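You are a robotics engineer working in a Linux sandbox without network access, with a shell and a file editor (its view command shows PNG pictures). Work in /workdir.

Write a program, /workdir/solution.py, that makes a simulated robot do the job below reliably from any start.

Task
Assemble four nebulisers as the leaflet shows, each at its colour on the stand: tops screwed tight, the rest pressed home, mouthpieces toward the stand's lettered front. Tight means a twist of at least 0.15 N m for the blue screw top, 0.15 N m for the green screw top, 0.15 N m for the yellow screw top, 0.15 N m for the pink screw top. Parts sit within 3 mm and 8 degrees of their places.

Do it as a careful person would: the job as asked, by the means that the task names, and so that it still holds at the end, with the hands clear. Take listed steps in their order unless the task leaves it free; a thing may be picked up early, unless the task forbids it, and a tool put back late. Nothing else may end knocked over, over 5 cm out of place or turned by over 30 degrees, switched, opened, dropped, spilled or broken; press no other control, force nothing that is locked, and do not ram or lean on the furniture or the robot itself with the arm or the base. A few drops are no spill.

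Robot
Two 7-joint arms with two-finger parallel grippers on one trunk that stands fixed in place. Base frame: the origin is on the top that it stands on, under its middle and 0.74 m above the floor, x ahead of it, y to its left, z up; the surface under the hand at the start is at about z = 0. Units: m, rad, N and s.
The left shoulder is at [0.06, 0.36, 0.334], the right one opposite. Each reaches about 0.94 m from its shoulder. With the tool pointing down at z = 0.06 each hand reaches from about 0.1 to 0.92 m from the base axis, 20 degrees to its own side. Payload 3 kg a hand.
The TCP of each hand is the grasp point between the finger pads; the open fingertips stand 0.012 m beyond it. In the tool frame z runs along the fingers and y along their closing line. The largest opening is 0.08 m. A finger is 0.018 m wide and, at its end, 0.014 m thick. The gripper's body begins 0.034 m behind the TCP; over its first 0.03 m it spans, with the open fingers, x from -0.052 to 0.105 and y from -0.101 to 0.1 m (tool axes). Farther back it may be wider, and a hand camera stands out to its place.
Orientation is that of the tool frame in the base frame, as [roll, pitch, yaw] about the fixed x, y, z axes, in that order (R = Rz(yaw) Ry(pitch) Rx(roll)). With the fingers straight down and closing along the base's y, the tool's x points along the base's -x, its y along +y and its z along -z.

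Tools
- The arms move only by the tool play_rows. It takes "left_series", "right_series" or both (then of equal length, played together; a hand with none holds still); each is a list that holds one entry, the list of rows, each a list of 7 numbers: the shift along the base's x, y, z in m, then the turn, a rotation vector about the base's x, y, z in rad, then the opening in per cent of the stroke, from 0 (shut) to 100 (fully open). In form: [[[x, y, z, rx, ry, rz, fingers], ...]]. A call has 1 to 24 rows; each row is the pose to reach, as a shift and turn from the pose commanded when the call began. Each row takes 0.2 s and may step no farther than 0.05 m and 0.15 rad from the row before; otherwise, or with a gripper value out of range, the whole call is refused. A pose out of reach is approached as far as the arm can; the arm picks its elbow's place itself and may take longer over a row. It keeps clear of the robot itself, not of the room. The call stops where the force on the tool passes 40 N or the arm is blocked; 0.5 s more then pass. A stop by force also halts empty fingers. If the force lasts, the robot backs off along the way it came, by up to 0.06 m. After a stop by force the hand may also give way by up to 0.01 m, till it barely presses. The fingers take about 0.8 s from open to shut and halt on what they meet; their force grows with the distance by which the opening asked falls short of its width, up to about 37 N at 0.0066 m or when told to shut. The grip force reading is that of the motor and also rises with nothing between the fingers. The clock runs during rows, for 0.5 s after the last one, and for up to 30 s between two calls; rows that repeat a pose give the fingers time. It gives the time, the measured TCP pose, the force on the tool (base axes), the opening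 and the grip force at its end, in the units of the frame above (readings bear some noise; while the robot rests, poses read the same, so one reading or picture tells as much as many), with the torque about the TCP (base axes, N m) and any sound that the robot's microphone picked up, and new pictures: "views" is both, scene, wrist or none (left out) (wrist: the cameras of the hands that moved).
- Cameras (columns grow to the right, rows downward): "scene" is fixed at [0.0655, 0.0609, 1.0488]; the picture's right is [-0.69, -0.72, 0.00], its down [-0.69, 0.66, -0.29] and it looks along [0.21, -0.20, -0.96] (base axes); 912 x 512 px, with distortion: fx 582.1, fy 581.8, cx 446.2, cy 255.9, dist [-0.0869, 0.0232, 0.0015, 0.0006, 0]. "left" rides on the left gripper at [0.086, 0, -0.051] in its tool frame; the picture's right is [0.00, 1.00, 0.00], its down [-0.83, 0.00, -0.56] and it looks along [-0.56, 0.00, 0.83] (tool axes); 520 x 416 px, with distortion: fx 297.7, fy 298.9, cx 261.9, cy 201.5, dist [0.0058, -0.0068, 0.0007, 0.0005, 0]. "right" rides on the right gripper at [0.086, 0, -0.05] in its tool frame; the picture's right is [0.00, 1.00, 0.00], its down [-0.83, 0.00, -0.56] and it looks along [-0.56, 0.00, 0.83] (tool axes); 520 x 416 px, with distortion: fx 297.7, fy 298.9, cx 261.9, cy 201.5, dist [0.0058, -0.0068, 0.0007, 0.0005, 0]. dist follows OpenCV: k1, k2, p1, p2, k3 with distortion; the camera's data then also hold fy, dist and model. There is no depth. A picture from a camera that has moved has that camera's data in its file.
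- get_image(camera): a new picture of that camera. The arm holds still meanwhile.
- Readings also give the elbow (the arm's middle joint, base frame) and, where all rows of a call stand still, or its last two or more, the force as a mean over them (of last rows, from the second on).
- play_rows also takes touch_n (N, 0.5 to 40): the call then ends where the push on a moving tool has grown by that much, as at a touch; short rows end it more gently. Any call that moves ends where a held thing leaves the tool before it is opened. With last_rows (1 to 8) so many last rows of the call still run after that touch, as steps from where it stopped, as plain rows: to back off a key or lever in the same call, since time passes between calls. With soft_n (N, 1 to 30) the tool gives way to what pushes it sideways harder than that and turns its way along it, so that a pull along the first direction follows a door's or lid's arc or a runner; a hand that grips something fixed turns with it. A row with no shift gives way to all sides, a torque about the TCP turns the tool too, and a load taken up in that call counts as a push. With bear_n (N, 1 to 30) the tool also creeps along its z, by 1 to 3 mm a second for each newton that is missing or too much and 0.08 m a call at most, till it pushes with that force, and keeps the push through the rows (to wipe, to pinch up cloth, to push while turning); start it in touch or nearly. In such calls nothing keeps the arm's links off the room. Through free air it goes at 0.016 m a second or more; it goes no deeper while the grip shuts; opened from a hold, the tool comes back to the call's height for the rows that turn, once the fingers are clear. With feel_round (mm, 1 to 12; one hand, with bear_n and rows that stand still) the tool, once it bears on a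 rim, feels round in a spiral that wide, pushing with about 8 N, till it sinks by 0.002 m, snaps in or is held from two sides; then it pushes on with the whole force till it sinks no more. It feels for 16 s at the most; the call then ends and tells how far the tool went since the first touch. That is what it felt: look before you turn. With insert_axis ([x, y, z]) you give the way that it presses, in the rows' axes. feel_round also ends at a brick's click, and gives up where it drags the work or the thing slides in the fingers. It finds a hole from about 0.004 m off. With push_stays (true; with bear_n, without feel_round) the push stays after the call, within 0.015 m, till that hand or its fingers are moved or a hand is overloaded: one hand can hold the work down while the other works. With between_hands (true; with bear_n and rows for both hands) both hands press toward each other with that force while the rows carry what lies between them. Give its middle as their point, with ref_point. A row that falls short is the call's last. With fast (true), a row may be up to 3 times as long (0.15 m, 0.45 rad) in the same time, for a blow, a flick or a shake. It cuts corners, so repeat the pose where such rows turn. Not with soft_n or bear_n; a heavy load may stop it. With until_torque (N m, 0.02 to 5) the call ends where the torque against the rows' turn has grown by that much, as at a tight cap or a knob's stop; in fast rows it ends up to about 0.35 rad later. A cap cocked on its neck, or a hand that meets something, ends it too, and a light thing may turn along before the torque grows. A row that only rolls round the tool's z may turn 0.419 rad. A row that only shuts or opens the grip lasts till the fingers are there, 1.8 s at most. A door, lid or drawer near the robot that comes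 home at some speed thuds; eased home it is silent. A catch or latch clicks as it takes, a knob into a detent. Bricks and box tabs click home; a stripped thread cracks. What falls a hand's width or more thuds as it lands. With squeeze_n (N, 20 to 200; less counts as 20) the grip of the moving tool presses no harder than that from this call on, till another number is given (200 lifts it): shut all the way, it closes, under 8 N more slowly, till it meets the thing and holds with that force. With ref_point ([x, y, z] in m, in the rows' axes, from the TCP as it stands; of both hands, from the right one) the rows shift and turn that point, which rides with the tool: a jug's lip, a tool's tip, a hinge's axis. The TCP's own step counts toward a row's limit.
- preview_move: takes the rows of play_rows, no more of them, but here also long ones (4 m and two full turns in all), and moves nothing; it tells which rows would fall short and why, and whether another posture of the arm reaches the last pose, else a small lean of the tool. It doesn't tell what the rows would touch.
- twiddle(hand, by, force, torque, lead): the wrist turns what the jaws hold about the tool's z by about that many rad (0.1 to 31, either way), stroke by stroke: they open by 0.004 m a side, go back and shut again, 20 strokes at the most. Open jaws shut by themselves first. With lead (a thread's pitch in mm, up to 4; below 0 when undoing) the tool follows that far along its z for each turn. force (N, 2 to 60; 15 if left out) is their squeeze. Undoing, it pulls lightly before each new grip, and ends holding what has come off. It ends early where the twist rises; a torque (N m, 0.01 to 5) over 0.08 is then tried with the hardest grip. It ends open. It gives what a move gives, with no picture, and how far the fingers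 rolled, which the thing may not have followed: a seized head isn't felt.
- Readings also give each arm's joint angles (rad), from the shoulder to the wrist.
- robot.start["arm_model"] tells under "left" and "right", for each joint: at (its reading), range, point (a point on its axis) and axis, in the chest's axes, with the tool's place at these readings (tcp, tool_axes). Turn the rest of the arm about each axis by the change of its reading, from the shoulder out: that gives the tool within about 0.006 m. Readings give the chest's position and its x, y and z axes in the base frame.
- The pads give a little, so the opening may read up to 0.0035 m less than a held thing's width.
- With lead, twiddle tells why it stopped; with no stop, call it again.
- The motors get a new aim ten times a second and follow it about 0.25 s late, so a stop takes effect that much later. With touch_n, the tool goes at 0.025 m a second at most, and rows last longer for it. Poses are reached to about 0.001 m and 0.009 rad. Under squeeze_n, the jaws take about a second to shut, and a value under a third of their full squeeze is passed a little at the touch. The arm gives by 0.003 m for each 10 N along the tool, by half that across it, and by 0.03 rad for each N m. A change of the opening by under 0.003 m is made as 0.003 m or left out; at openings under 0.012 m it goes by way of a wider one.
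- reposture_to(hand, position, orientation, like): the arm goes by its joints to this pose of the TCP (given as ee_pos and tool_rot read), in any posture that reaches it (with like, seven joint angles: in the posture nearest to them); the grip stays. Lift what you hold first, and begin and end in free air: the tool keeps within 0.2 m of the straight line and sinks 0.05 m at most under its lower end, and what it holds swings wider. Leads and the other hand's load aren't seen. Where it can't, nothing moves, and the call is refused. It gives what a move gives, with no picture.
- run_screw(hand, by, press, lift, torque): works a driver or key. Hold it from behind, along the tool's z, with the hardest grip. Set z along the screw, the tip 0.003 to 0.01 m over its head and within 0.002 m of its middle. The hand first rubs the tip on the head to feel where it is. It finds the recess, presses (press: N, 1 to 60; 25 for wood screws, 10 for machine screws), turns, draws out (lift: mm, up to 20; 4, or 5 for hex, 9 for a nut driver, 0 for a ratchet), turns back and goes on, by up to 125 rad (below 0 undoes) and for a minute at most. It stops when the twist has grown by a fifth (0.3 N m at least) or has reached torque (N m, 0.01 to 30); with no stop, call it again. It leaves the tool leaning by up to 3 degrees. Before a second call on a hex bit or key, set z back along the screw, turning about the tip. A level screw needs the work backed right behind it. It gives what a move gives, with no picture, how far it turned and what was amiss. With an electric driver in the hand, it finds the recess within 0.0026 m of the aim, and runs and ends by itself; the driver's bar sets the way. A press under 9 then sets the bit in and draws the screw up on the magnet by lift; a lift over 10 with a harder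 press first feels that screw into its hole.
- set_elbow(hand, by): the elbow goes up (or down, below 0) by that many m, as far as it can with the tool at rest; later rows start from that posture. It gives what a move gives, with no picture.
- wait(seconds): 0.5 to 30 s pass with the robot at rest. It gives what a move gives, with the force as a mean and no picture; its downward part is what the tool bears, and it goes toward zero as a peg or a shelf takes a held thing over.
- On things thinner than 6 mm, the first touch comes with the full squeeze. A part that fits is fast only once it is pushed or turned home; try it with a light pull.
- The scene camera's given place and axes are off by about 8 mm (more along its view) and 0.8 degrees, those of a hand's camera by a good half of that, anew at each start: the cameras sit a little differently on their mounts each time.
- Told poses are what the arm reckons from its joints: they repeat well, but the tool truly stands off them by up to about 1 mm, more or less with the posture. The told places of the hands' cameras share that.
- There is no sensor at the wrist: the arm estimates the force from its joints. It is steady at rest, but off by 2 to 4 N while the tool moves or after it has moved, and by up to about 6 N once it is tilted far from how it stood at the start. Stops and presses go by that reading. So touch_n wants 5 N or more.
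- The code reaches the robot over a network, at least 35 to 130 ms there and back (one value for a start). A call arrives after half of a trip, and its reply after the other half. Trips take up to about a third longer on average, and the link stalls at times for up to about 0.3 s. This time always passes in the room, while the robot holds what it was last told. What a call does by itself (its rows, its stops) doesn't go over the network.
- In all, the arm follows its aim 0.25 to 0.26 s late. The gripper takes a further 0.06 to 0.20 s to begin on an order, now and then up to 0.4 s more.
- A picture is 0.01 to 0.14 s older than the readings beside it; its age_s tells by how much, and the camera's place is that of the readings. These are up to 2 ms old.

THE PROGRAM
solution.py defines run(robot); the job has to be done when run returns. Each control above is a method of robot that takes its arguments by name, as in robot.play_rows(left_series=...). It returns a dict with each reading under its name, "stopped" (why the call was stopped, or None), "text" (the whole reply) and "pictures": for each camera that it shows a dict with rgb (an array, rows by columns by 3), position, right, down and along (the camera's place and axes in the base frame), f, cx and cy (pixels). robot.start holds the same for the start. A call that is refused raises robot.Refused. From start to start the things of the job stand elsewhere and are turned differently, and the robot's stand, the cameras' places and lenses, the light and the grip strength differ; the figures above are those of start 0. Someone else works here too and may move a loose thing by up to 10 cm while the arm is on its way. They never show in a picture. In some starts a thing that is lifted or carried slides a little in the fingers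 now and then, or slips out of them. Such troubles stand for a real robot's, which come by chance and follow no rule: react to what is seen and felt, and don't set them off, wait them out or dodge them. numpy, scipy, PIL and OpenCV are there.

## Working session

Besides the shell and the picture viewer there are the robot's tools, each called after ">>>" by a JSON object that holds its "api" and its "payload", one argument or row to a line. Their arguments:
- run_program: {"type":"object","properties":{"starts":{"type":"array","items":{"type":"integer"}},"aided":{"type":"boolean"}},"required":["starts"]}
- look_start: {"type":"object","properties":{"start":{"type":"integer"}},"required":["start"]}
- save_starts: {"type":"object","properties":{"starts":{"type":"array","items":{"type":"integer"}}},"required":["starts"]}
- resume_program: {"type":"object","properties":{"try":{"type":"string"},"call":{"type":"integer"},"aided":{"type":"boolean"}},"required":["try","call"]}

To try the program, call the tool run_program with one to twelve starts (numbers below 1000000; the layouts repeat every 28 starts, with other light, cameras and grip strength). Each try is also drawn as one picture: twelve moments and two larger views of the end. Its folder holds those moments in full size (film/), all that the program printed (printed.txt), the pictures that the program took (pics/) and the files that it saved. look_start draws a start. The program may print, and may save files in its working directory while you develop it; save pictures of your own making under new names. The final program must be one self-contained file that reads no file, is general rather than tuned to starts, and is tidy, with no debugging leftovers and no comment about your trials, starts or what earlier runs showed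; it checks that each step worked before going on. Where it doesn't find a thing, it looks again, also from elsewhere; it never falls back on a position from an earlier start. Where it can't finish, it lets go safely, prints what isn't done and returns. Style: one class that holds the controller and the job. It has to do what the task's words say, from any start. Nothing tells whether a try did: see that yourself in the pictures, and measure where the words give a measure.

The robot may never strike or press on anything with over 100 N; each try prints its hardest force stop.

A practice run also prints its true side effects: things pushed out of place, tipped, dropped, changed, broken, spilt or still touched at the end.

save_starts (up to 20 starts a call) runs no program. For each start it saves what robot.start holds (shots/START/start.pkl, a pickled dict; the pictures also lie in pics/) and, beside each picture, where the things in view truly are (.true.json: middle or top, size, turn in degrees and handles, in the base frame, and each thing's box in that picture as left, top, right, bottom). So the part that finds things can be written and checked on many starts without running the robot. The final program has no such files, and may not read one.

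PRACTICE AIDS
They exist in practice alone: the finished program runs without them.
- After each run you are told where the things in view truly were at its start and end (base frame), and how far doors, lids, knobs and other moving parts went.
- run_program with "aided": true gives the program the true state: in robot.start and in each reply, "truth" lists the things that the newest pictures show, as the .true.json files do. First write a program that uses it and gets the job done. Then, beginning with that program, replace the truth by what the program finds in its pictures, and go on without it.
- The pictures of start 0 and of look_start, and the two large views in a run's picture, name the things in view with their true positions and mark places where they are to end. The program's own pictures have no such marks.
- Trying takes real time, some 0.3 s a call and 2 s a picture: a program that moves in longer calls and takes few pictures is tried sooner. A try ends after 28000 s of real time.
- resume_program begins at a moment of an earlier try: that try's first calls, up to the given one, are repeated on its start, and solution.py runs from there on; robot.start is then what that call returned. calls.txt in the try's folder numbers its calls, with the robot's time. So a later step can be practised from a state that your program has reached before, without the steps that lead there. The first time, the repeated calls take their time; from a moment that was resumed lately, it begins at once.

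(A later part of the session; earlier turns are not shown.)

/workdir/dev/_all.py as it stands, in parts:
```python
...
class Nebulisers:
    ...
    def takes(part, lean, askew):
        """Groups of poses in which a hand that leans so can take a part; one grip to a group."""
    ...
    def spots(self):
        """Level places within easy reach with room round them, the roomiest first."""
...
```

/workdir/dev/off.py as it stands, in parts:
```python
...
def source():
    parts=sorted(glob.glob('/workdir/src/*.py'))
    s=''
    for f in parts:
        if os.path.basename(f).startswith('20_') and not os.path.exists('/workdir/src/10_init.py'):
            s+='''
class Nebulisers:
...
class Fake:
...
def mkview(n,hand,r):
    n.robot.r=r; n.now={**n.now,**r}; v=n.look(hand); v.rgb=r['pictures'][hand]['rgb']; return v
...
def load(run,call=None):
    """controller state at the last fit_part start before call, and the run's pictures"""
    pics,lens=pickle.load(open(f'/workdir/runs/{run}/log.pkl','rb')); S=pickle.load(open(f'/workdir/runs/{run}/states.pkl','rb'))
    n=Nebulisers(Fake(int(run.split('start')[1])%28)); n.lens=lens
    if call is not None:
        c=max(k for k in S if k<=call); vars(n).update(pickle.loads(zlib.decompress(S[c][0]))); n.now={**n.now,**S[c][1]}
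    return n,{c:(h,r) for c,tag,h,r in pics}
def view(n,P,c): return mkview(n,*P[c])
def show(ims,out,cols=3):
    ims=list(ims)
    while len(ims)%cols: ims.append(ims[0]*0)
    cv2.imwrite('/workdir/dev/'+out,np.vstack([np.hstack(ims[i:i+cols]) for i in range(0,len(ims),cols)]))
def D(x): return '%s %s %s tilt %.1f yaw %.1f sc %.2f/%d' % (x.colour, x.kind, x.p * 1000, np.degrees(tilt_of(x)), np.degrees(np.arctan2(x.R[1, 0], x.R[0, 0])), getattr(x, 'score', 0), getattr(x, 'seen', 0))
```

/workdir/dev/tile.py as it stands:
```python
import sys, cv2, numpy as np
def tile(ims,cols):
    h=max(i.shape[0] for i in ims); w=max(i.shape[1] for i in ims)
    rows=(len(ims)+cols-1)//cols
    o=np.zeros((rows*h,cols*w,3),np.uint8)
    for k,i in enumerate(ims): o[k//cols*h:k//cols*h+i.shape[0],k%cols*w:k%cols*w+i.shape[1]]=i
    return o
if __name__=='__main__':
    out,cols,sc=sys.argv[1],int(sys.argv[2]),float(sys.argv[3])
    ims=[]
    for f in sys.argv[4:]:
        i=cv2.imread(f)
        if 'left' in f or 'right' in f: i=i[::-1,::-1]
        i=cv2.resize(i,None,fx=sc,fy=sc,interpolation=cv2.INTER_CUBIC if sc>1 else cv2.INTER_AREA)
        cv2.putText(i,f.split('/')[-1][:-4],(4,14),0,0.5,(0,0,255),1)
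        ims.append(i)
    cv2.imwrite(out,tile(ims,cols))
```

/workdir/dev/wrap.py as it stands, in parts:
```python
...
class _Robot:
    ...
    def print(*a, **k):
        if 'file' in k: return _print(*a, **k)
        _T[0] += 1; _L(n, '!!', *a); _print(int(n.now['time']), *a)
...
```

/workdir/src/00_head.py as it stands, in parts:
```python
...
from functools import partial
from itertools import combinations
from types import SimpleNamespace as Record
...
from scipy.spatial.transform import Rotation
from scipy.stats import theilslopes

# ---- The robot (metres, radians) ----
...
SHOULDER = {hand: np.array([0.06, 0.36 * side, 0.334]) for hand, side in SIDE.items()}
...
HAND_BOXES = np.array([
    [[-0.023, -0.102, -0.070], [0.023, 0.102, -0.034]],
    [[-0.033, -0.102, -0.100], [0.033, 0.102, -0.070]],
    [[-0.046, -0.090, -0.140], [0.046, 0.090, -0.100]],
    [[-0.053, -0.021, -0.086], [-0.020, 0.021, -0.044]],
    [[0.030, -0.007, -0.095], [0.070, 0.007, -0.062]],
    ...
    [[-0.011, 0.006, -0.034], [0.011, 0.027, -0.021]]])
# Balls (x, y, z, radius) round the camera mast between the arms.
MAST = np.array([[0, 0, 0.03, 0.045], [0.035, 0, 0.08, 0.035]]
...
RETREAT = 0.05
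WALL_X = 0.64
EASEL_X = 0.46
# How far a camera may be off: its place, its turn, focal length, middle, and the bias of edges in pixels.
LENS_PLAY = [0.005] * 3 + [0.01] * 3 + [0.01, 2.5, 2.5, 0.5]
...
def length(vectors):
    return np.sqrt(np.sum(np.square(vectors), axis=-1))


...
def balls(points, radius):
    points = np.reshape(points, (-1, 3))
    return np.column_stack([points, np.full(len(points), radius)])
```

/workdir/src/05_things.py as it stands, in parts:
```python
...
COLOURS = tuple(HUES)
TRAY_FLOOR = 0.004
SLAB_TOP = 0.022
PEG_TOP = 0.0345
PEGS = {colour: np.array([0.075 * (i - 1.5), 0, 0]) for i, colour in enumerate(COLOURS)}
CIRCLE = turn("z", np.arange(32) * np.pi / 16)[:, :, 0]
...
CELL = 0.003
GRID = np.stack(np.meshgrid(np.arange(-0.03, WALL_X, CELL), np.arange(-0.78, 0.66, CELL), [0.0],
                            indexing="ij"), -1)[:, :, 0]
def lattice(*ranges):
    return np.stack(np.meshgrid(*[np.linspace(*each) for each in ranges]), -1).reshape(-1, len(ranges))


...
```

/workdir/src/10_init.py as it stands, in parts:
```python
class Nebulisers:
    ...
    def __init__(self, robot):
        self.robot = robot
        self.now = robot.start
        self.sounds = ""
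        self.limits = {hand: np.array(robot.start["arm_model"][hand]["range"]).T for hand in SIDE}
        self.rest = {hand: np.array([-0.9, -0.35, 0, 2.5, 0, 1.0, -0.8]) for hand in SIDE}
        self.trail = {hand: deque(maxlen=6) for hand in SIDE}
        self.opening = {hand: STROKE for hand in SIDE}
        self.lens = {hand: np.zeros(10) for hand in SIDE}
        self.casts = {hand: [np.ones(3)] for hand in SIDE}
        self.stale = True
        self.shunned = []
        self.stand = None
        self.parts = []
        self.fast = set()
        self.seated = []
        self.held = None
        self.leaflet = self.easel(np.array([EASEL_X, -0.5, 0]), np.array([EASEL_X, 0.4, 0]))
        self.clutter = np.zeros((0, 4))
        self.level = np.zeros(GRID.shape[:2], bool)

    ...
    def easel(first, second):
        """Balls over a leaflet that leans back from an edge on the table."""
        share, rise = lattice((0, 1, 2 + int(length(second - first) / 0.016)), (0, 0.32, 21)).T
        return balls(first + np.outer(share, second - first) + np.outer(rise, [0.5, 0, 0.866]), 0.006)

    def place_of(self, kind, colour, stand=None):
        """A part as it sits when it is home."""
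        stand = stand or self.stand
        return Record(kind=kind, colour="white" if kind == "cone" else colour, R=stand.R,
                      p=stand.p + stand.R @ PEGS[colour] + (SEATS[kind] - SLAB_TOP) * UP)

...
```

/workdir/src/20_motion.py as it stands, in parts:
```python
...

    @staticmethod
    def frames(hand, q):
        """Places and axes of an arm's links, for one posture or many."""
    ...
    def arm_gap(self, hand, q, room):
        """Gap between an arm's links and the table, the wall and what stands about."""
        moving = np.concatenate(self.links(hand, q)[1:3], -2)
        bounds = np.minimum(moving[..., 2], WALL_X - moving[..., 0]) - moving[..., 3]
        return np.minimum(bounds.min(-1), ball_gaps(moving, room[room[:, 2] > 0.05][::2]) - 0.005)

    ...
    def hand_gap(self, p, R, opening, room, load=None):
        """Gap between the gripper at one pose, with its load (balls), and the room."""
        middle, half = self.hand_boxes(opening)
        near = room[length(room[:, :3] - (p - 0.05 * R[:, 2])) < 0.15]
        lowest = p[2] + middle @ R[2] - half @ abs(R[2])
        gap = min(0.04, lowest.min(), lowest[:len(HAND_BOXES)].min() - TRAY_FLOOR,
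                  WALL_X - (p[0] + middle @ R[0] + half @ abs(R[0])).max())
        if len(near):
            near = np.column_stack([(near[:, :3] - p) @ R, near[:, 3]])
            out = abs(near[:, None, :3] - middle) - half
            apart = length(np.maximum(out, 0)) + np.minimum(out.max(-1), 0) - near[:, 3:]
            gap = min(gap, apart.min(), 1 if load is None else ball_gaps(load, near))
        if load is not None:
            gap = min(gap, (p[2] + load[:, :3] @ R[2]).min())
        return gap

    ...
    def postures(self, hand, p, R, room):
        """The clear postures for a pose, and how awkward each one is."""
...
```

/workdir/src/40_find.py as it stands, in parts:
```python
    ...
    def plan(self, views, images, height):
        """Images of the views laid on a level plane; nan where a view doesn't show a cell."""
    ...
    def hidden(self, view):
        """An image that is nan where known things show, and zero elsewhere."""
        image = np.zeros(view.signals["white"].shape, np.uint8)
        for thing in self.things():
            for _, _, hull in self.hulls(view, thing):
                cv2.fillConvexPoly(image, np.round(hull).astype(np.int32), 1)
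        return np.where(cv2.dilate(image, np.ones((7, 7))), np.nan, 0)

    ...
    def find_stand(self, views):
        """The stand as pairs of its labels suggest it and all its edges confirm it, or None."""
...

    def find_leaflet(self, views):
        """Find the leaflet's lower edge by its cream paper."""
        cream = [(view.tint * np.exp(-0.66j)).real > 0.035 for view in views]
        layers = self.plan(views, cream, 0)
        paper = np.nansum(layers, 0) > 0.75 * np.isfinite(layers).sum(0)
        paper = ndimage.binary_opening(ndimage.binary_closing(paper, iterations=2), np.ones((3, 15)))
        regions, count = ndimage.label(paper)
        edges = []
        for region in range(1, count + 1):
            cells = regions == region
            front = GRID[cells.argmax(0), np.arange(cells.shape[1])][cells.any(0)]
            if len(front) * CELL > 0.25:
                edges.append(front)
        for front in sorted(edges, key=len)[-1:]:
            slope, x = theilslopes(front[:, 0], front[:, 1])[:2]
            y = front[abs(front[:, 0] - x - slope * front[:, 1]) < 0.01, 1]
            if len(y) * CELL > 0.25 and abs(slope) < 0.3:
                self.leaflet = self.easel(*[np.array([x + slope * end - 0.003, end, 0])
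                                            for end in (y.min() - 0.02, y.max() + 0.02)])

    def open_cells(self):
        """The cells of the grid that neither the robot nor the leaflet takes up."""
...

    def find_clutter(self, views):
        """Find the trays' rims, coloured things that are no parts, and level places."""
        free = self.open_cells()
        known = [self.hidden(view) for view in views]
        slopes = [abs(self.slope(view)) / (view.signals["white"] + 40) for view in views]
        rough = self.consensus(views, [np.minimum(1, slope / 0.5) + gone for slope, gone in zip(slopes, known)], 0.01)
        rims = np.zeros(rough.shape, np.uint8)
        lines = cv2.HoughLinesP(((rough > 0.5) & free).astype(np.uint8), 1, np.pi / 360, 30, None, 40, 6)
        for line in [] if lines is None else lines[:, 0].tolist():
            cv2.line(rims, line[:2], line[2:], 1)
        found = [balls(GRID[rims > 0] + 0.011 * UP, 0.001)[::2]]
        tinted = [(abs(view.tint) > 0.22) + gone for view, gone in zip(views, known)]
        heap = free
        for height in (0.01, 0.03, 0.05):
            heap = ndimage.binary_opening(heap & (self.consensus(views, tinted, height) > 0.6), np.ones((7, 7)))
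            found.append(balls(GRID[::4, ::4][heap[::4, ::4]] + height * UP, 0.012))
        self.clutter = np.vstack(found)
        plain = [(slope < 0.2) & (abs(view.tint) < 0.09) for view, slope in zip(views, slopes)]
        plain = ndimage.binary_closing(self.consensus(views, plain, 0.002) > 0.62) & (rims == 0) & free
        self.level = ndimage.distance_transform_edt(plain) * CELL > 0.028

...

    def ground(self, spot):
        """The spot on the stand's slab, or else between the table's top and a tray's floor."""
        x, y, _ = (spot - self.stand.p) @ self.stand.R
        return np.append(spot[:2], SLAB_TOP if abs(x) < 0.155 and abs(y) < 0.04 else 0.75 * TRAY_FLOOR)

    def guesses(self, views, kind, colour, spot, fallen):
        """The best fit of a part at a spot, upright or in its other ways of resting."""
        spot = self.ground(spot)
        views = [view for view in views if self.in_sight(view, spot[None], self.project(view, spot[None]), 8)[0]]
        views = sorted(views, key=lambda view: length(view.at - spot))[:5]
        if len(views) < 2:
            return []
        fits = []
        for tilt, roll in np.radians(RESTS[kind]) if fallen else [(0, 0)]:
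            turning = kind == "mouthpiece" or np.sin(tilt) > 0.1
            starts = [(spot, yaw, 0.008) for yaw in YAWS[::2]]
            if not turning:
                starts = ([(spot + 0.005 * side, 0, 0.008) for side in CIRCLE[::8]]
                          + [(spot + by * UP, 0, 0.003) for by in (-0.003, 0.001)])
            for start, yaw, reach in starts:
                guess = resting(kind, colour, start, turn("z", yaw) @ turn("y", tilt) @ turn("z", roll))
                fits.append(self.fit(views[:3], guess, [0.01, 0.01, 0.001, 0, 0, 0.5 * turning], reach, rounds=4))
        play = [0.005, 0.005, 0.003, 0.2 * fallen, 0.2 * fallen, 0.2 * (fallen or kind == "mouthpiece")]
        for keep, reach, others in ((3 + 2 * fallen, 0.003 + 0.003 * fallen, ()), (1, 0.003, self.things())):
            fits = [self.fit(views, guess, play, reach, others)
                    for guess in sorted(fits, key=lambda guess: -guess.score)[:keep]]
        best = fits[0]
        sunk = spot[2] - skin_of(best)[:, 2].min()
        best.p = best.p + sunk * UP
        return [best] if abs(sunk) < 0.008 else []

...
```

```bash
cd /workdir && cat > /tmp/t8.py <<'E'
exec(open('/workdir/dev/off.py').read())
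for s in (0,1,7,10,20,21):
    pics,lens=pickle.load(open(f'/workdir/runs/018_start{s}/log.pkl','rb'))
    print(s,len(pics),len(pics[0]),[ (p[0],p[2] if len(p)>3 else p[1]) for p in pics[:12]], type(lens))
E
python /tmp/t8.py; for s in 13 10; do echo == $s; grep -n -A14 '== mouthpiece green' runs/030_start$s/trace.txt | cut -c1-230 | head -42; done
```

```text
0 21 3 [('survey', 'left'), ('survey', 'left'), ('survey', 'left'), ('survey', 'left'), ('survey', 'left'), ('cal', 'left'), ('cal', 'left'), ('cal', 'left'), ('cal', 'left'), ('cal', 'left'), ('survey', 'right'), ('survey', 'right')] <class 'dict'>
1 22 3 [('survey', 'left'), ('survey', 'left'), ('survey', 'left'), ('survey', 'left'), ('survey', 'left'), ('cal', 'left'), ('cal', 'left'), ('cal', 'left'), ('cal', 'left'), ('cal', 'left'), ('cal', 'left'), ('survey', 'right')] <class 'dict'>
7 22 3 [('survey', 'left'), ('survey', 'left'), ('survey', 'left'), ('survey', 'left'), ('survey', 'left'), ('cal', 'left'), ('cal', 'left'), ('cal', 'left'), ('cal', 'left'), ('cal', 'left'), ('cal', 'left'), ('survey', 'right')] <class 'dict'>
10 22 3 [('survey', 'left'), ('survey', 'left'), ('survey', 'left'), ('survey', 'left'), ('survey', 'left'), ('cal', 'left'), ('cal', 'left'), ('cal', 'left'), ('cal', 'left'), ('cal', 'left'), ('cal', 'left'), ('survey', 'right')] <class 'dict'>
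20 22 3 [('survey', 'left'), ('survey', 'left'), ('survey', 'left'), ('survey', 'left'), ('survey', 'left'), ('cal', 'left'), ('cal', 'left'), ('cal', 'left'), ('cal', 'left'), ('cal', 'left'), ('cal', 'left'), ('survey', 'right')] <class 'dict'>
21 22 3 [('survey', 'left'), ('survey', 'left'), ('survey', 'left'), ('survey', 'left'), ('survey', 'left'), ('cal', 'left'), ('cal', 'left'), ('cal', 'left'), ('cal', 'left'), ('cal', 'left'), ('cal', 'left'), ('survey', 'right')] <class 'dict'>
== 13
343: 814 1395.4 == mouthpiece green
344- 814 1395.4   way None 
345- 814 1395.4   way None 
346- 814 1395.4 !! green mouthpiece: the part is out of reach
347- 850 1438.4   doubts [[ 265.7 -268.6   16.5]] ['green mouthpiece [ 292.  -263.7   16. ] tilt 89.2 yaw 47.8 sc 0.86/282']
348- 863 1463.1   doubts [[ 265.3 -268.8   16.4]] ['green mouthpiece [ 291.6 -263.5   16.3] tilt 90.9 yaw 98.9 sc 0.88/455']
349- 863 1463.1 stock cpu 10 None stand [286.4 -44.7  21.2] tilt 0.0 yaw -90.2 sc 0.74/1841 missing [] {'left': array([ 5. ,  6.4,  4.4,  0.1, -0.1,  0.6,  0.8, -0.7,  0.3, -0.2]), 'right': array([-2.1, -2.7, -3. ,  0.3,  0.1, -0.
350: 863 1463.1 == mouthpiece green
351- 863 1463.1   way None 
352- 863 1463.1   way None 
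353- 863 1463.1 !! green mouthpiece: the part is out of reach
354- 900 1511.5   doubts [[ 265.5 -268.7   16.1]] ['green mouthpiece [ 291.8 -263.5   16. ] tilt 89.8 yaw 48.3 sc 0.83/283']
355- 907       REFUSED reposture_to right [0.271, -0.271, 0.153] [0.91, -0.17, -0.11, 2.85, 2.56, -0.45, 1.78] from [0.43, -0.24, 0.3, 2.71, 0.12, 0.66, -0.99] it found no way there; nothing moved
356- 914 1538.8   doubts [[ 265.3 -268.8   16.3]] ['green mouthpiece [ 291.5 -263.4   16.3] tilt 90.8 yaw 102.3 sc 0.86/452']
357- 914 1538.8 stock cpu 10 None stand [286.3 -44.8  21.2] tilt 0.0 yaw -90.2 sc 0.72/1836 missing [] {'left': array([ 5. ,  6.4,  4.4,  0.1, -0.1,  0.6,  0.8, -0.7,  0.3, -0.2]), 'right': array([-2.1, -2.7, -3. ,  0.3,  0.1, -0.
358: 914 1538.8 == mouthpiece green
359- 914 1538.8   way None 
360- 914 1538.8   way None 
361- 914 1538.8 !! green mouthpiece: the part is out of reach
362- 951 1586.9   doubts [[ 265.5 -268.6   16.2]] ['green mouthpiece [ 291.8 -263.6   16. ] tilt 89.6 yaw 3.6 sc 0.84/283']
363- 964 1612.5   doubts [[ 265.1 -268.8   16.4]] ['green mouthpiece [ 291.4 -263.5   16.4] tilt 90.9 yaw 99.2 sc 0.85/452']
364- 964 1612.5 stock cpu 10 None stand [286.4 -44.7  21.5] tilt 0.0 yaw -90.3 sc 0.72/1846 missing [] {'left': array([ 5. ,  6.4,  4.4,  0.1, -0.1,  0.6,  0.8, -0.7,  0.3, -0.2]), 'right': array([-2.1, -2.7, -3. ,  0.3,  0.1, -0.
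365: 964 1612.5 == mouthpiece green
366- 964 1612.5   way None 
367- 964 1612.5   way None 
368- 964 1612.5 !! green mouthpiece: the part is out of reach
369-1001 1662.7   doubts [[ 265.6 -268.6   16.1]] ['green mouthpiece [ 291.9 -263.5   16. ] tilt 89.6 yaw -51.0 sc 0.85/283']
370-1014 1688.1   doubts [[ 265.3 -268.9   16.3]] ['green mouthpiece [ 291.6 -263.6   16.4] tilt 91.0 yaw 104.3 sc 0.88/451']
371-1014 1688.1 stock cpu 10 None stand [286.4 -44.6  21.2] tilt 0.0 yaw -90.2 sc 0.74/1847 missing [] {'left': array([ 5. ,  6.4,  4.4,  0.1, -0.1,  0.6,  0.8, -0.7,  0.3, -0.2]), 'right': array([-2.1, -2.7, -3. ,  0.3,  0.1, -0.
372:1014 1688.1 == mouthpiece green
373-1014 1688.1   way None 
374-1014 1688.1   way None 
375-1014 1688.1 !! green mouthpiece: the part is out of reach
376-1051 1734.1   doubts [[ 265.7 -268.5   16.2]] ['green mouthpiece [ 292.  -263.4   16. ] tilt 89.6 yaw 16.2 sc 0.84/284']
377-1058       REFUSED reposture_to right [0.271, -0.271, 0.153] [0.91, -0.17, -0.11, 2.85, 2.56, -0.45, 1.78] from [0.43, -0.24, 0.3, 2.71, 0.12, 0.66, -0.69] it found no way there; nothing moved
378-1065 1759.5   doubts [[ 265.3 -268.8   16.5]] ['green mouthpiece [ 291.5 -263.3   16. ] tilt 89.8 yaw 81.3 sc 0.87/450']
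379-1065 1759.5 stock cpu 10 None stand [286.5 -44.7  21.2] tilt 0.0 yaw -90.3 sc 0.74/1837 missing [] {'left': array([ 5. ,  6.4,  4.4,  0.1, -0.1,  0.6,  0.8, -0.7,  0.3, -0.2]), 'right': array([-2.1, -2.7, -3. ,  0.3,  0.1, -0.
380:1065 1759.5 == mouthpiece green
381-1065 1759.5   way None 
382-1065 1759.5   way None 
383-1065 1759.5 !! green mouthpiece: the part is out of reach
384-1102 1807.5   doubts [[ 265.8 -268.4   16.2]] ['green mouthpiece [ 292.1 -263.3   16. ] tilt 89.4 yaw -36.3 sc 0.84/283']
== 10
370: 957 1697.6 == mouthpiece green
371- 957 1697.6   way None 
372- 957 1697.6   way way right lean 0.25 cost 5.0+0.5 take [ 278.6 -155.    26.9] put [ 365.4 -490.    23.9] 
373- 966 1713.5   refit off 0.8 green mouthpiece [ 291.8 -161.6   16.4] tilt 89.8 yaw -112.7 sc 0.82/147 truth-est [-0.5 -0.5  0.9] z [0.004, 0.031] yaw -75.0 tilt 89
374- 968 1714.8   refit off 0.3 green mouthpiece [ 291.9 -161.5   16. ] tilt 89.6 yaw -107.9 sc 0.85/173 truth-est [-0.5 -0.6  1.1] z [0.004, 0.031] yaw -75.0 tilt 89
375- 970 1719.6   grip True green mouthpiece [-17.6   0.1   7.1] tilt 76.5 yaw -9.9 sc 0.83/565 w 0.0248
376- 974 1725.8   in_hand px 9.9 sc 0.47/139 mid [ 7.3 -7.5 13.5] -> [ 7.8 -7.2 14.9] tilt 87.9 -> 89.6 truth (array([ 9.2, -6.9, 12.5]), 90)
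377- 976 1732.7    > play_rows r ['touch_n'] [ 365.  -490.3   23. ] F [0.7, -0.5, 1.4] w 0.0245 q7 0.59 {'stopped': 'stopped in row 20 (right hand): the force on the tool changed by as much as was asked; the commanded pose now ', 
378- 980 1737.2   refit off 4.0 green mouthpiece [ 363.3 -503.5   12.9] tilt 88.7 yaw -148.4 sc 0.90/175 truth-est [-0.6 -0.4 -0.3] z [0.0, 0.027] yaw -140.0 tilt 89
379- 980 1737.2   set_down None 
380: 980 1737.2 == mouthpiece green
381- 980 1737.2   way way right lean -0.50 cost 1.9+7.6 take [ 363.7 -488.5   24.6] put [ 364.8 -230.6   18.7] cpu 16
382- 981 1754.8    no route right [-0.9, 0.1, 0.42, 2.8, 0.51, 0.43, 0.6] [1.47, 0.62, -1.28, 2.95, 0.7, 0.16, 1.11]
383- 981 1754.8 !! green mouthpiece: there is no clear way for the arm
384-1017 1801.3   doubts [[ 356.3 -477.9   16.8]] ['green mouthpiece [ 363.1 -503.8   16. ] tilt 88.7 yaw -45.0 sc 0.95/140']
385-1028 1821.2   doubts [[ 361.8 -478.3   23.6]] ['green mouthpiece [ 363.  -503.9   15.9] tilt 88.7 yaw -1.9 sc 0.54/466']
386-1028 1821.2 stock cpu 10 None stand [281.   53.2  21. ] tilt 0.0 yaw -89.1 sc 0.79/1920 missing [] {'left': array([ 0.9, -3.6, -3. ,  0.1, -0.4,  0.2,  0.1, -0.1, -0.2, -0.1]), 'right': array([-4.5,  1.7,  3.4, -0. , -0.3, -0.
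387:1028 1821.2 == mouthpiece green
388-1028 1821.2   way way right lean 0.85 cost 3.8+8.5 take [ 363.4 -488.9   27.4] put [ 364.3 -202.    20.1] cpu 8
389-1029 1834.5    no route right [-0.22, -0.29, -0.23, 2.91, 0.22, 0.65, 0.87] [1.52, 0.69, -1.42, 2.93, -0.65, 0.27, -0.82]
390-1029 1834.5 !! green mouthpiece: there is no clear way for the arm
391-1065 1878.4   doubts [[ 356.7 -477.9   16.6]] ['green mouthpiece [ 363.4 -503.8   16. ] tilt 89.3 yaw -21.1 sc 0.94/139']
392-1076 1898.0   doubts [[ 360.7 -478.3   23.4]] ['green mouthpiece [ 363. -504.   16.] tilt 88.9 yaw -1.8 sc 0.55/468']
393-1076 1898.0 stock cpu 9 None stand [281.   53.4  20.9] tilt 0.0 yaw -89.1 sc 0.78/1912 missing [] {'left': array([ 0.9, -3.6, -3. ,  0.1, -0.4,  0.2,  0.1, -0.1, -0.2, -0.1]), 'right': array([-4.5,  1.7,  3.4, -0. , -0.3, -0. 
394:1076 1898.0 == mouthpiece green
395-1076 1898.0   way way right lean -0.50 cost 4.8+8.5 take [ 363.3 -489.    27.6] put [ 364.4 -231.8   20.2] cpu 7
396-1077 1909.6    no route right [-0.21, -0.29, -0.25, 2.9, 0.23, 0.65, 0.86] [1.5, 0.64, -1.29, 2.95, 0.77, 0.19, 1.05]
397-1077 1909.6 !! green mouthpiece: there is no clear way for the arm
398-1113 1954.6   doubts [[ 356.5 -477.8   16.5]] ['green mouthpiece [ 363.1 -503.8   16. ] tilt 89.1 yaw -60.7 sc 0.94/138']
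399-1124 1974.7   doubts [[ 356.4 -477.9   16.6]] ['green mouthpiece [ 362.8 -503.9   16. ] tilt 88.6 yaw -106.2 sc 0.92/459']
400-1124 1974.7 stock cpu 10 None stand [281.1  53.4  21. ] tilt 0.0 yaw -89.0 sc 0.77/1914 missing [] {'left': array([ 0.9, -3.6, -3. ,  0.1, -0.4,  0.2,  0.1, -0.1, -0.2, -0.1]), 'right': array([-4.5,  1.7,  3.4, -0. , -0.3, -0.
401:1124 1974.7 == mouthpiece green
402-1124 1974.7   way way right lean 0.93 cost 5.4+5.0 take [ 363.4 -488.9   27.3] put [ 364.6 -201.    18.7] cpu 14
403-1132 2002.6   refit off 3.2 green mouthpiece [ 362.9 -504.7   13.5] tilt 89.2 yaw -164.8 sc 0.91/61 truth-est [-0.2  0.7 -0.5] z [0.0, 0.027] yaw -140.0 tilt 89
404-1134 2003.9   refit off 2.4 green mouthpiece [ 363.  -504.7   10.9] tilt 88.3 yaw -160.5 sc 0.92/140 truth-est [-0.4  0.7  1.9] z [0.0, 0.027] yaw -140.0 tilt 89
405-1138 2009.7   grip True green mouthpiece [ 0.1 -0.  18.9] tilt 145.2 yaw 5.1 sc 0.92/459 w 0.0245
406-1143 2019.5   in_hand px 5.1 sc 0.45/68 mid [-15.    7.5  -1.9] -> [-15.8   8.1  -2.4] tilt 8.4 -> 9.7 truth (array([-14.5,   7.2,  -3.7]), 10)
407-1145 2025.0    > play_rows r ['touch_n'] [ 364.9 -200.9   21.9] F [0.0, 0.3, 2.1] w 0.0245 q7 -3.25 {'stopped': 'stopped in row 17 (right hand): the force on the tool changed by as much as was asked; the commanded pose now ', 
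408-1149 2029.7    refit FAILED green mouthpiece [ 360.8 -208.     3. ] tilt 0.0 yaw 56.2 sc 0.00/162 truth []
409-1149 2029.7 !! green mouthpiece: a part is not where it was
410-1185 2075.7   doubts [[ 395.7 -199.    28.3]] ['green mouthpiece [ 372.2 -199.2   15.6] tilt 77.6 yaw -93.6 sc 0.56/299']
411-1196 2097.9   doubts [[ 397.7 -199.6   25.7]] []
```

```bash
cd /workdir && cat >> dev/off.py <<'E'
def state(run,call):
    S=pickle.load(open(f'/workdir/runs/{run}/states.pkl','rb'))
    n=Nebulisers(Fake(int(run.split('start')[1])%28))
    c=max(k for k in S if k<=call); vars(n).update(pickle.loads(zlib.decompress(S[c][0]))); n.now={**n.now,**S[c][1]}
    return n
def topview(n,marks=(),sc=900):
    im=np.full((int(.72*sc),int(1.5*sc),3),255,np.uint8)
    px=lambda p:(int((0.7-p[1])*sc),int((0.68-p[0])*sc))
    for g in GRID[n.level]: cv2.circle(im,px(g),1,(200,255,200),-1)
    for b in n.room(): cv2.circle(im,px(b),max(1,int(b[3]*sc)),(int(min(255,b[2]*1500)),0,0),1)
    for s in SHOULDER.values(): cv2.circle(im,px(s),int(.075*sc),(0,0,0),2)
    for m in marks: cv2.circle(im,px(m),5,(0,0,255),-1)
    return im
E
cat > /tmp/t8.py <<'E'
exec(open('/workdir/dev/off.py').read())
ims=[]
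for run,c in (('030_start13',814),('030_start10',980)):
    n=state(run,c); sp=n.spots(); ims.append(topview(n,sp,700))
    part=[p for p in n.parts if p.kind=='mouthpiece'][0]
    print(D(part),part.R[:,2],part.R[:,1])
    room=n.room()
    for lean in (0,0.25,-0.25,0.45,-0.45,0.6,0.75,0.93):
        print(lean,[ (round(1000*n.hand_gap(g[0].p,g[0].R,0.038,room),1), len(n.postures('right',g[0].p,g[0].R,room)[0])) for g in n.takes(part,lean,0)])
show(ims,'a.png',1)
E
python /tmp/t8.py
```

```text
green mouthpiece [ 291.48 -263.45   15.99] tilt 89.6 yaw 73.5 sc 0.83/450 [-1.    0.09  0.01] [ 0.09  1.   -0.03]
0 [(np.float64(-15.1), 57), (np.float64(-12.1), 53), (np.float64(-11.6), 52), (np.float64(-15.1), 72), (np.float64(-12.1), 64), (np.float64(-11.6), 60), (np.float64(-15.2), 62), (np.float64(-12.2), 65), (np.float64(-11.6), 62), (np.float64(-15.2), 75), (np.float64(-12.2), 75), (np.float64(-11.6), 73)]
0.25 [(np.float64(-13.3), 61), (np.float64(-11.8), 64), (np.float64(-10.4), 64), (np.float64(-14.4), 80), (np.float64(-11.6), 66), (np.float64(-9.8), 65), (np.float64(-14.4), 65), (np.float64(-11.8), 64), (np.float64(-10.9), 64), (np.float64(-13.4), 81), (np.float64(-10.5), 82), (np.float64(-9.8), 79)]
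-0.25 [(np.float64(-14.4), 86), (np.float64(-11.6), 71), (np.float64(-9.8), 68), (np.float64(-13.3), 55), (np.float64(-11.8), 56), (np.float64(-10.4), 56), (np.float64(-13.4), 85), (np.float64(-10.5), 86), (np.float64(-9.8), 81), (np.float64(-14.4), 57), (np.float64(-11.8), 56), (np.float64(-10.9), 56)]
0.45 [(np.float64(-11.8), 46), (np.float64(-11.0), 27), (np.float64(-8.8), 25), (np.float64(-12.4), 54), (np.float64(-9.8), 54), (np.float64(-9.3), 55), (np.float64(-12.3), 48), (np.float64(-11.8), 47), (np.float64(-10.6), 29), (np.float64(-9.3), 54), (np.float64(-9.3), 54), (np.float64(-8.6), 55)]
-0.45 [(np.float64(-12.4), 52), (np.float64(-9.8), 52), (np.float64(-9.3), 52), (np.float64(-11.8), 51), (np.float64(-11.0), 33), (np.float64(-8.8), 25), (np.float64(-9.3), 52), (np.float64(-9.3), 52), (np.float64(-8.6), 52), (np.float64(-12.3), 53), (np.float64(-11.8), 51), (np.float64(-10.6), 33)]
0.6 [(np.float64(-9.0), 38), (np.float64(-9.4), 38), (np.float64(-7.5), 30), (np.float64(-9.3), 54), (np.float64(-9.3), 54), (np.float64(-9.3), 56), (np.float64(-11.8), 39), (np.float64(-11.7), 37), (np.float64(-9.6), 36), (np.float64(-8.5), 56), (np.float64(-9.1), 54), (np.float64(-7.0), 56)]
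0.75 [(np.float64(-5.1), 0), (np.float64(-5.1), 0), (np.float64(-5.2), 0), (np.float64(-6.0), 56), (np.float64(-6.9), 57), (np.float64(-7.6), 57), (np.float64(-6.4), 0), (np.float64(-7.2), 0), (np.float64(-7.9), 0), (np.float64(-3.3), 58), (np.float64(-4.0), 59), (np.float64(-4.9), 57)]
0.93 [(np.float64(-3.9), 0), (np.float64(-2.9), 0), (np.float64(-2.1), 0), (np.float64(-3.2), 58), (np.float64(-1.9), 59), (np.float64(-1.9), 61), (np.float64(-5.1), 0), (np.float64(-5.1), 0), (np.float64(-4.6), 0), (np.float64(-3.8), 58), (np.float64(-1.6), 59), (np.float64(-1.1), 61)]
green mouthpiece [ 363.29 -503.51   12.94] tilt 88.7 yaw -148.4 sc 0.83/565 [0.03 1.   0.02] [ 1.   -0.03  0.04]
0 [(np.float64(4.3), 86), (np.float64(4.3), 83), (np.float64(4.3), 85), (np.float64(4.3), 89), (np.float64(4.3), 90), (np.float64(4.3), 89), (np.float64(4.2), 83), (np.float64(5.5), 83), (np.float64(5.5), 86), (np.float64(4.2), 87), (np.float64(5.5), 87), (np.float64(5.5), 89)]
0.25 [(np.float64(4.3), 154), (np.float64(5.2), 148), (np.float64(5.5), 147), (np.float64(2.9), 97), (np.float64(2.3), 93), (np.float64(2.4), 92), (np.float64(4.2), 151), (np.float64(5.5), 149), (np.float64(5.5), 148), (np.float64(4.2), 93), (np.float64(5.5), 88), (np.float64(5.5), 88)]
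-0.25 [(np.float64(2.9), 96), (np.float64(2.3), 96), (np.float64(2.4), 94), (np.float64(4.3), 132), (np.float64(5.2), 130), (np.float64(5.5), 125), (np.float64(4.2), 87), (np.float64(5.5), 87), (np.float64(5.5), 86), (np.float64(4.2), 132), (np.float64(5.5), 131), (np.float64(5.5), 132)]
0.45 [(np.float64(4.0), 169), (np.float64(5.1), 161), (np.float64(5.5), 160), (np.float64(1.6), 58), (np.float64(2.3), 58), (np.float64(1.9), 58), (np.float64(4.2), 171), (np.float64(5.5), 165), (np.float64(5.5), 164), (np.float64(4.2), 58), (np.float64(4.5), 58), (np.float64(4.6), 58)]
-0.45 [(np.float64(1.6), 57), (np.float64(2.3), 58), (np.float64(1.9), 58), (np.float64(4.0), 150), (np.float64(5.1), 149), (np.float64(5.5), 147), (np.float64(4.2), 61), (np.float64(4.5), 62), (np.float64(4.6), 58), (np.float64(4.2), 160), (np.float64(5.5), 154), (np.float64(5.5), 146)]
0.6 [(np.float64(3.4), 157), (np.float64(4.3), 157), (np.float64(5.4), 152), (np.float64(1.6), 58), (np.float64(1.8), 58), (np.float64(2.2), 57), (np.float64(4.2), 156), (np.float64(5.5), 155), (np.float64(5.5), 152), (np.float64(3.5), 58), (np.float64(3.8), 57), (np.float64(4.2), 57)]
0.75 [(np.float64(2.6), 145), (np.float64(3.6), 143), (np.float64(4.5), 142), (np.float64(1.8), 55), (np.float64(1.9), 55), (np.float64(2.8), 55), (np.float64(4.0), 145), (np.float64(5.5), 145), (np.float64(5.5), 143), (np.float64(3.6), 55), (np.float64(3.6), 55), (np.float64(4.9), 55)]
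0.93 [(np.float64(-3.2), 120), (np.float64(-0.8), 120), (np.float64(1.2), 118), (np.float64(-1.5), 49), (np.float64(1.5), 50), (np.float64(3.1), 51), (np.float64(-1.6), 124), (np.float64(1.4), 122), (np.float64(3.4), 122), (np.float64(-1.6), 49), (np.float64(1.4), 50), (np.float64(3.9), 50)]
```

View /workdir/dev/a.png

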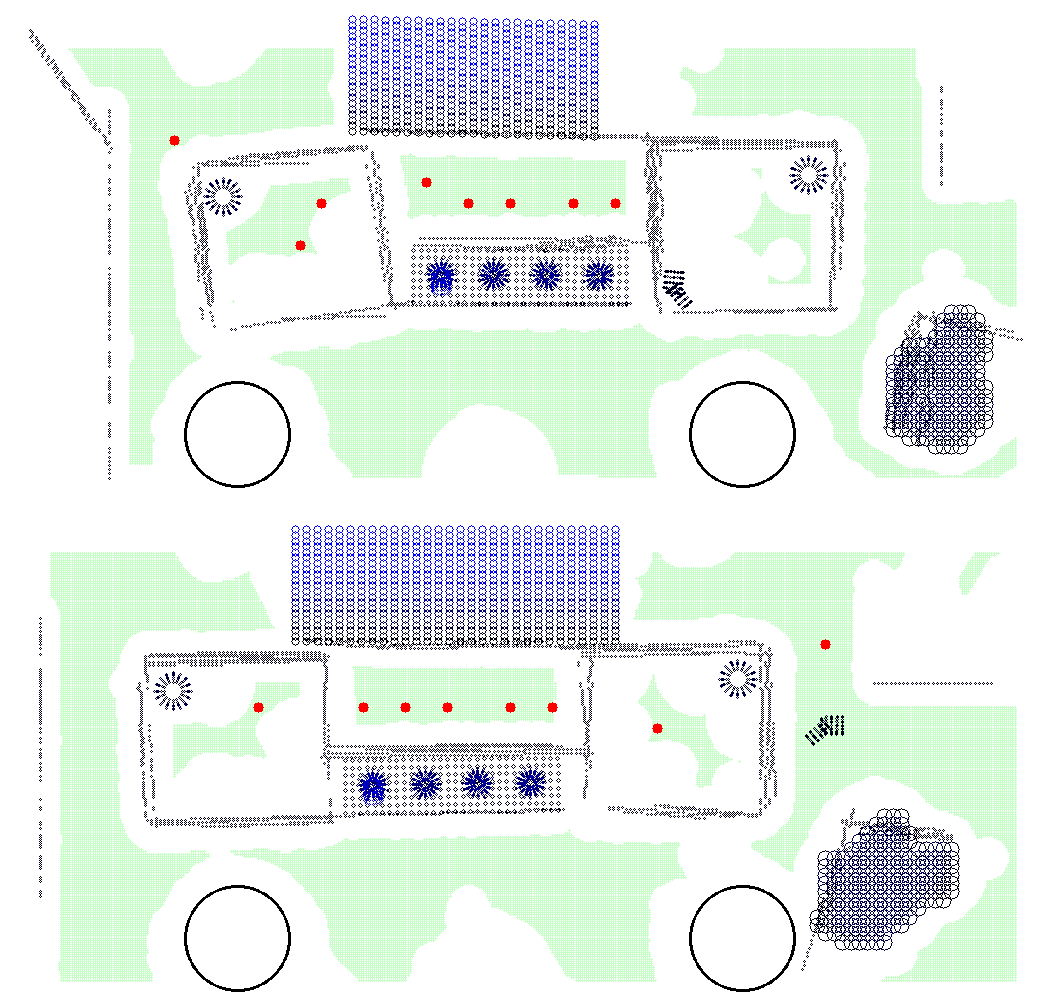

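```bash
cd /workdir && python - <<'E'
import re
def sub(f,a,b,cnt=1):
    s=open(f).read(); assert a in s,(f,a); open(f,'w').write(s.replace(a,b) if cnt==0 else s.replace(a,b,cnt))
s=open('src/40_find.py').read()
i=s.index('    def find_leaflet'); j=s.index('    def find_clutter')
s=s[:i]+'''    def find_leaflet(self, views):
        """Find the leaflet by its lower edge: a step to bright paper, as long as the sheet is wide."""
        layers = self.plan(views, [np.log(view.signals["white"] + 10) + self.hidden(view) for view in views], 0)
        layers = ndimage.uniform_filter(layers[:, 5:] - layers[:, :-5], 1)
        step = np.nansum(np.clip(layers, -0.1, 0.4), 0) / (np.isfinite(layers).sum(0) + 0.1)
        along = abs(np.arange(-80, 81) * CELL)
        score = ndimage.correlate1d(step, np.where(along < LEAFLET_WIDTH / 2, 1, -2) * CELL / LEAFLET_WIDTH, axis=1)
        row, column = np.unravel_index(score.argmax(), score.shape)
        if score.max() > 0.2:
            self.furnish(*GRID[row + 2, column, :2], 0.015)
        return score

    def open_cells(self):
        """The cells of the grid that lie on the table, and that neither the robot nor the leaflet takes up."""
        x, y = GRID[..., 0], GRID[..., 1]
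        free = (length(GRID) > 0.07) & (abs(y - self.bay.y) < TABLE_LENGTH / 2 + self.bay.doubt)
        for shoulder in SHOULDER.values():
            free &= np.hypot(np.maximum(0, x - shoulder[0]), y - shoulder[1]) > 0.09
        return free & ((x < self.bay.x + 0.01) | (abs(y - self.bay.y) > LEAFLET_WIDTH / 2 + self.bay.doubt))

'''+s[j:]
s=s.replace('layers = ndimage.uniform_filter(layers[:, 5:] - layers[:, :-5], 1)','layers = layers[:, 5:] - layers[:, :-5]')
open('src/40_find.py','w').write(s)
sub('src/00_head.py','''WALL_X = 0.64
EASEL_X = 0.46
''','')
sub('src/00_head.py','from scipy.stats import theilslopes\n','')
sub('src/05_things.py','''TRAY_FLOOR = 0.004
''','''TABLE_LENGTH = 1.19
LEAFLET_WIDTH = 0.42
TRAY_FLOOR = 0.004
''')
sub('src/05_things.py','np.arange(-0.03, WALL_X, CELL)','np.arange(-0.03, 0.64, CELL)')
sub('src/10_init.py','''        self.leaflet = self.easel(np.array([EASEL_X, -0.5, 0]), np.array([EASEL_X, 0.4, 0]))
''','''        self.bay = self.leaflet = None
        self.furnish(0.44, -0.04, 0.13)
''')
s=open('src/10_init.py').read()
i=s.index('    @staticmethod\n    def easel'); j=s.index('    def place_of')
s=s[:i]+'''    def furnish(self, x, y, doubt):
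        """Note where the leaflet's lower edge has its middle, give or take the doubt along the table."""
        self.bay = Record(x=x, y=y, doubt=doubt)
        half = LEAFLET_WIDTH / 2 + doubt
        along, rise = lattice((-half, half, int(half / 0.008)), (0, 0.32, 21)).T
        self.leaflet = balls(np.column_stack([x + 0.5 * rise, y + along, 0.866 * rise]), 0.006)

    def wall_gap(self, points):
        """How far points are from the wall, and from what stands or hangs before it past the table's ends."""
        ahead, aside = self.bay.x - points[..., 0], abs(points[..., 1] - self.bay.y)
        return np.minimum(ahead + 0.17, np.maximum(ahead, TABLE_LENGTH / 2 + 0.05 - self.bay.doubt - aside))

'''+s[j:]
open('src/10_init.py','w').write(s)
sub('src/20_motion.py','np.minimum(moving[..., 2], WALL_X - moving[..., 0]) - moving[..., 3]','np.minimum(moving[..., 2], self.wall_gap(moving)) - moving[..., 3]')
sub('src/20_motion.py','''        gap = min(0.04, lowest.min(), lowest[:len(HAND_BOXES)].min() - TRAY_FLOOR,
                  WALL_X - (p[0] + middle @ R[0] + half @ abs(R[0])).max())
''','''        corners = p + (middle + CORNERS[:, None] * half) @ R.T
        heights = corners[..., 2].min(0)
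        gap = min(0.04, heights.min(), heights[:len(HAND_BOXES)].min() - TRAY_FLOOR, self.wall_gap(corners).min())
''')
sub('src/20_motion.py','''        lowest = p[2] + middle @ R[2] - half @ abs(R[2])
''','')
sub('src/00_head.py','''# Balls (x, y, z, radius) round''','''CORNERS = np.array(list(product((-1, 1), repeat=3)))
# Balls (x, y, z, radius) round''')
sub('src/00_head.py','import combinations','import combinations, product')
E
cat > /tmp/t8.py <<'E'
exec(open('/workdir/dev/off.py').read())
ims=[]
for s in (0,1,7,10,20,21):
    pics,lens=pickle.load(open(f'/workdir/runs/018_start{s}/log.pkl','rb'))
    n=Nebulisers(Fake(s)); V=[mkview(n,h,r) for t,h,r in pics if t=='survey']; V=[mkview(n,h,r) for t,h,r in pics if t=='survey']
    n.stand=n.find_stand(V); sc=n.find_leaflet(V)
    r,c=np.unravel_index(sc.argmax(),sc.shape); o=sc.copy(); o[max(0,r-6):r+7]=0
    print(s,n.bay,'best %.2f second row %.2f'%(sc.max(),o.max()),'y profile',sc[r,c-30:c+31:6])
    rgb=np.stack([np.nanmedian(n.plan(V,[v.rgb[...,k] for v in V],0),0) for k in (2,1,0)],-1)
    im=np.nan_to_num(rgb).astype(np.uint8).copy(); cv2.line(im,(c-70,r+2),(c+70,r+2),(0,0,255),1)
    for e in (-198,198): cv2.line(im,(c+e,0),(c+e,300),(255,0,0),1)
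    ims.append(im[::-1,::-1])
show(ims,'a.png',2)
E
python /tmp/t8.py 2>&1 | grep -v -i warn
```

```text
  rgb=np.stack([np.nanmedian(n.plan(V,[v.rgb[...,k] for v in V],0),0) for k in (2,1,0)],-1)
0 namespace(x=np.float64(0.5009999999999998), y=np.float64(-0.14099999999999946), doubt=0.015) best 0.35 second row 0.34 y profile [0.21 0.23 0.25 0.26 0.3  0.35 0.33 0.29 0.26 0.26 0.26]
1 namespace(x=np.float64(0.4889999999999999), y=np.float64(0.07200000000000073), doubt=0.015) best 0.32 second row 0.31 y profile [0.23 0.25 0.26 0.27 0.29 0.32 0.3  0.27 0.26 0.25 0.24]
7 namespace(x=np.float64(0.4829999999999999), y=np.float64(-0.047999999999999376), doubt=0.015) best 0.36 second row 0.30 y profile [0.2  0.23 0.25 0.26 0.31 0.36 0.32 0.28 0.26 0.26 0.25]
10 namespace(x=np.float64(0.4859999999999999), y=np.float64(0.05100000000000071), doubt=0.015) best 0.35 second row 0.31 y profile [0.23 0.24 0.25 0.26 0.31 0.35 0.31 0.28 0.27 0.26 0.24]
20 namespace(x=np.float64(0.5249999999999998), y=np.float64(-0.756), doubt=0.015) best 0.31 second row 0.31 y profile []
21 namespace(x=np.float64(0.4859999999999999), y=np.float64(0.11700000000000077), doubt=0.015) best 0.31 second row 0.30 y profile [0.22 0.21 0.21 0.23 0.28 0.31 0.28 0.24 0.22 0.2  0.18]
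```

View /workdir/dev/a.png

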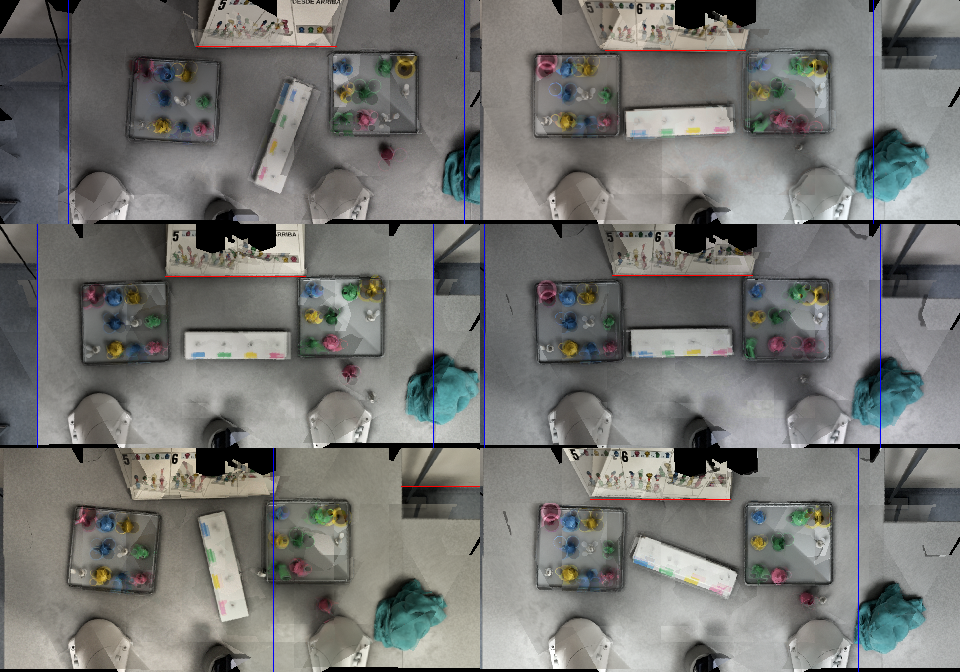

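```bash
cd /workdir && cat > dev/ed.py <<'E'
def sub(f,a,b,cnt=1):
    f='/workdir/src/'+f if not f.startswith('/') else f
    s=open(f).read(); assert a in s,(f,a); assert cnt==0 or s.count(a)==1,('ambiguous',f,a); open(f,'w').write(s.replace(a,b))
def between(f,a,b,new):
    f='/workdir/src/'+f
    s=open(f).read(); i=s.index(a); j=s.index(b,i+1) if b else len(s); open(f,'w').write(s[:i]+new+s[j:])
E
python - <<'E'
exec(open('/workdir/dev/ed.py').read())
between('40_find.py','    def find_leaflet','    def find_clutter','''    def find_leaflet(self, views):
        """Find the leaflet by its lower edge: a step to bright paper, as long as the sheet is wide."""
        layers = self.plan(views, [np.log(view.signals["white"] + 10) for view in views], 0)
        layers = np.clip(layers - np.roll(layers, 6, axis=1), -0.1, 0.4)
        step = np.nansum(layers, 0) / (np.isfinite(layers).sum(0) + 0.1) * ~self.on_slab(GRID, 0.03)
        sheet = np.where(abs(np.arange(-80, 81) * CELL) < LEAFLET_WIDTH / 2, 1, -2) * CELL / LEAFLET_WIDTH
        score = ndimage.correlate(step, np.tile(sheet / 3, (3, 1)), mode="constant")
        if score.max() > 0.24:
            x, y, _ = GRID[np.unravel_index(score.argmax(), score.shape)]
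            self.furnish(x - 4 * CELL, y, 0.015)
        return score

    def open_cells(self):
        """The cells of the grid that neither the robot nor the leaflet takes up."""
        x, y = GRID[..., 0], GRID[..., 1]
        free = length(GRID) > 0.07
        for shoulder in SHOULDER.values():
            free &= np.hypot(np.maximum(0, x - shoulder[0]), y - shoulder[1]) > 0.09
        return free & ((x < self.bay.x + 0.01) | (abs(y - self.bay.y) > LEAFLET_WIDTH / 2 + self.bay.doubt))

''')
between('40_find.py','    def ground','    def guesses','''    def on_slab(self, points, margin=0.0):
        return (abs((points - self.stand.p) @ self.stand.R)[..., :2] < SLAB_HALF + margin).all(-1)

    def ground(self, spot):
        """The spot on the stand's slab, or else between the table's top and a tray's floor."""
        return np.append(spot[:2], SLAB_TOP if self.on_slab(spot) else 0.75 * TRAY_FLOOR)

''')
sub('05_things.py','TABLE_LENGTH = 1.19\nLEAFLET_WIDTH = 0.42\n','LEAFLET_WIDTH = 0.42\n# The table reaches at least this far to either side of the leaflet\'s middle.\nTABLE_HALF = 0.52\n')
sub('05_things.py','SLAB_TOP = 0.022\n','SLAB_TOP = 0.022\nSLAB_HALF = np.array([0.155, 0.04])\n')
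sub('10_init.py','TABLE_LENGTH / 2 + 0.05 - self.bay.doubt - aside','TABLE_HALF + 0.08 - self.bay.doubt - aside')
E
sed -i 's/r+2/r-4/g' /tmp/t8.py; python /tmp/t8.py 2>&1 | grep -v -i -E 'warn|rgb='
```

```text
0 namespace(x=np.float64(0.4979999999999998), y=np.float64(-0.14099999999999946), doubt=0.015) best 0.34 second row 0.18 y profile [0.22 0.23 0.25 0.26 0.3  0.34 0.33 0.29 0.26 0.26 0.25]
1 namespace(x=np.float64(0.48899999999999977), y=np.float64(0.07200000000000073), doubt=0.015) best 0.29 second row 0.20 y profile [0.23 0.24 0.25 0.26 0.27 0.29 0.29 0.27 0.26 0.26 0.25]
7 namespace(x=np.float64(0.48599999999999977), y=np.float64(-0.047999999999999376), doubt=0.015) best 0.34 second row 0.17 y profile [0.24 0.24 0.25 0.26 0.3  0.34 0.3  0.28 0.26 0.25 0.24]
10 namespace(x=np.float64(0.48599999999999977), y=np.float64(0.05100000000000071), doubt=0.015) best 0.34 second row 0.20 y profile [0.23 0.24 0.25 0.26 0.3  0.34 0.3  0.28 0.27 0.26 0.24]
20 namespace(x=np.float64(0.48899999999999977), y=np.float64(0.05700000000000072), doubt=0.015) best 0.29 second row 0.20 y profile [0.21 0.2  0.21 0.24 0.27 0.29 0.27 0.26 0.25 0.24 0.22]
21 namespace(x=np.float64(0.48599999999999977), y=np.float64(0.11700000000000077), doubt=0.015) best 0.32 second row 0.20 y profile [0.21 0.22 0.22 0.23 0.28 0.32 0.3  0.26 0.24 0.21 0.19]
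```

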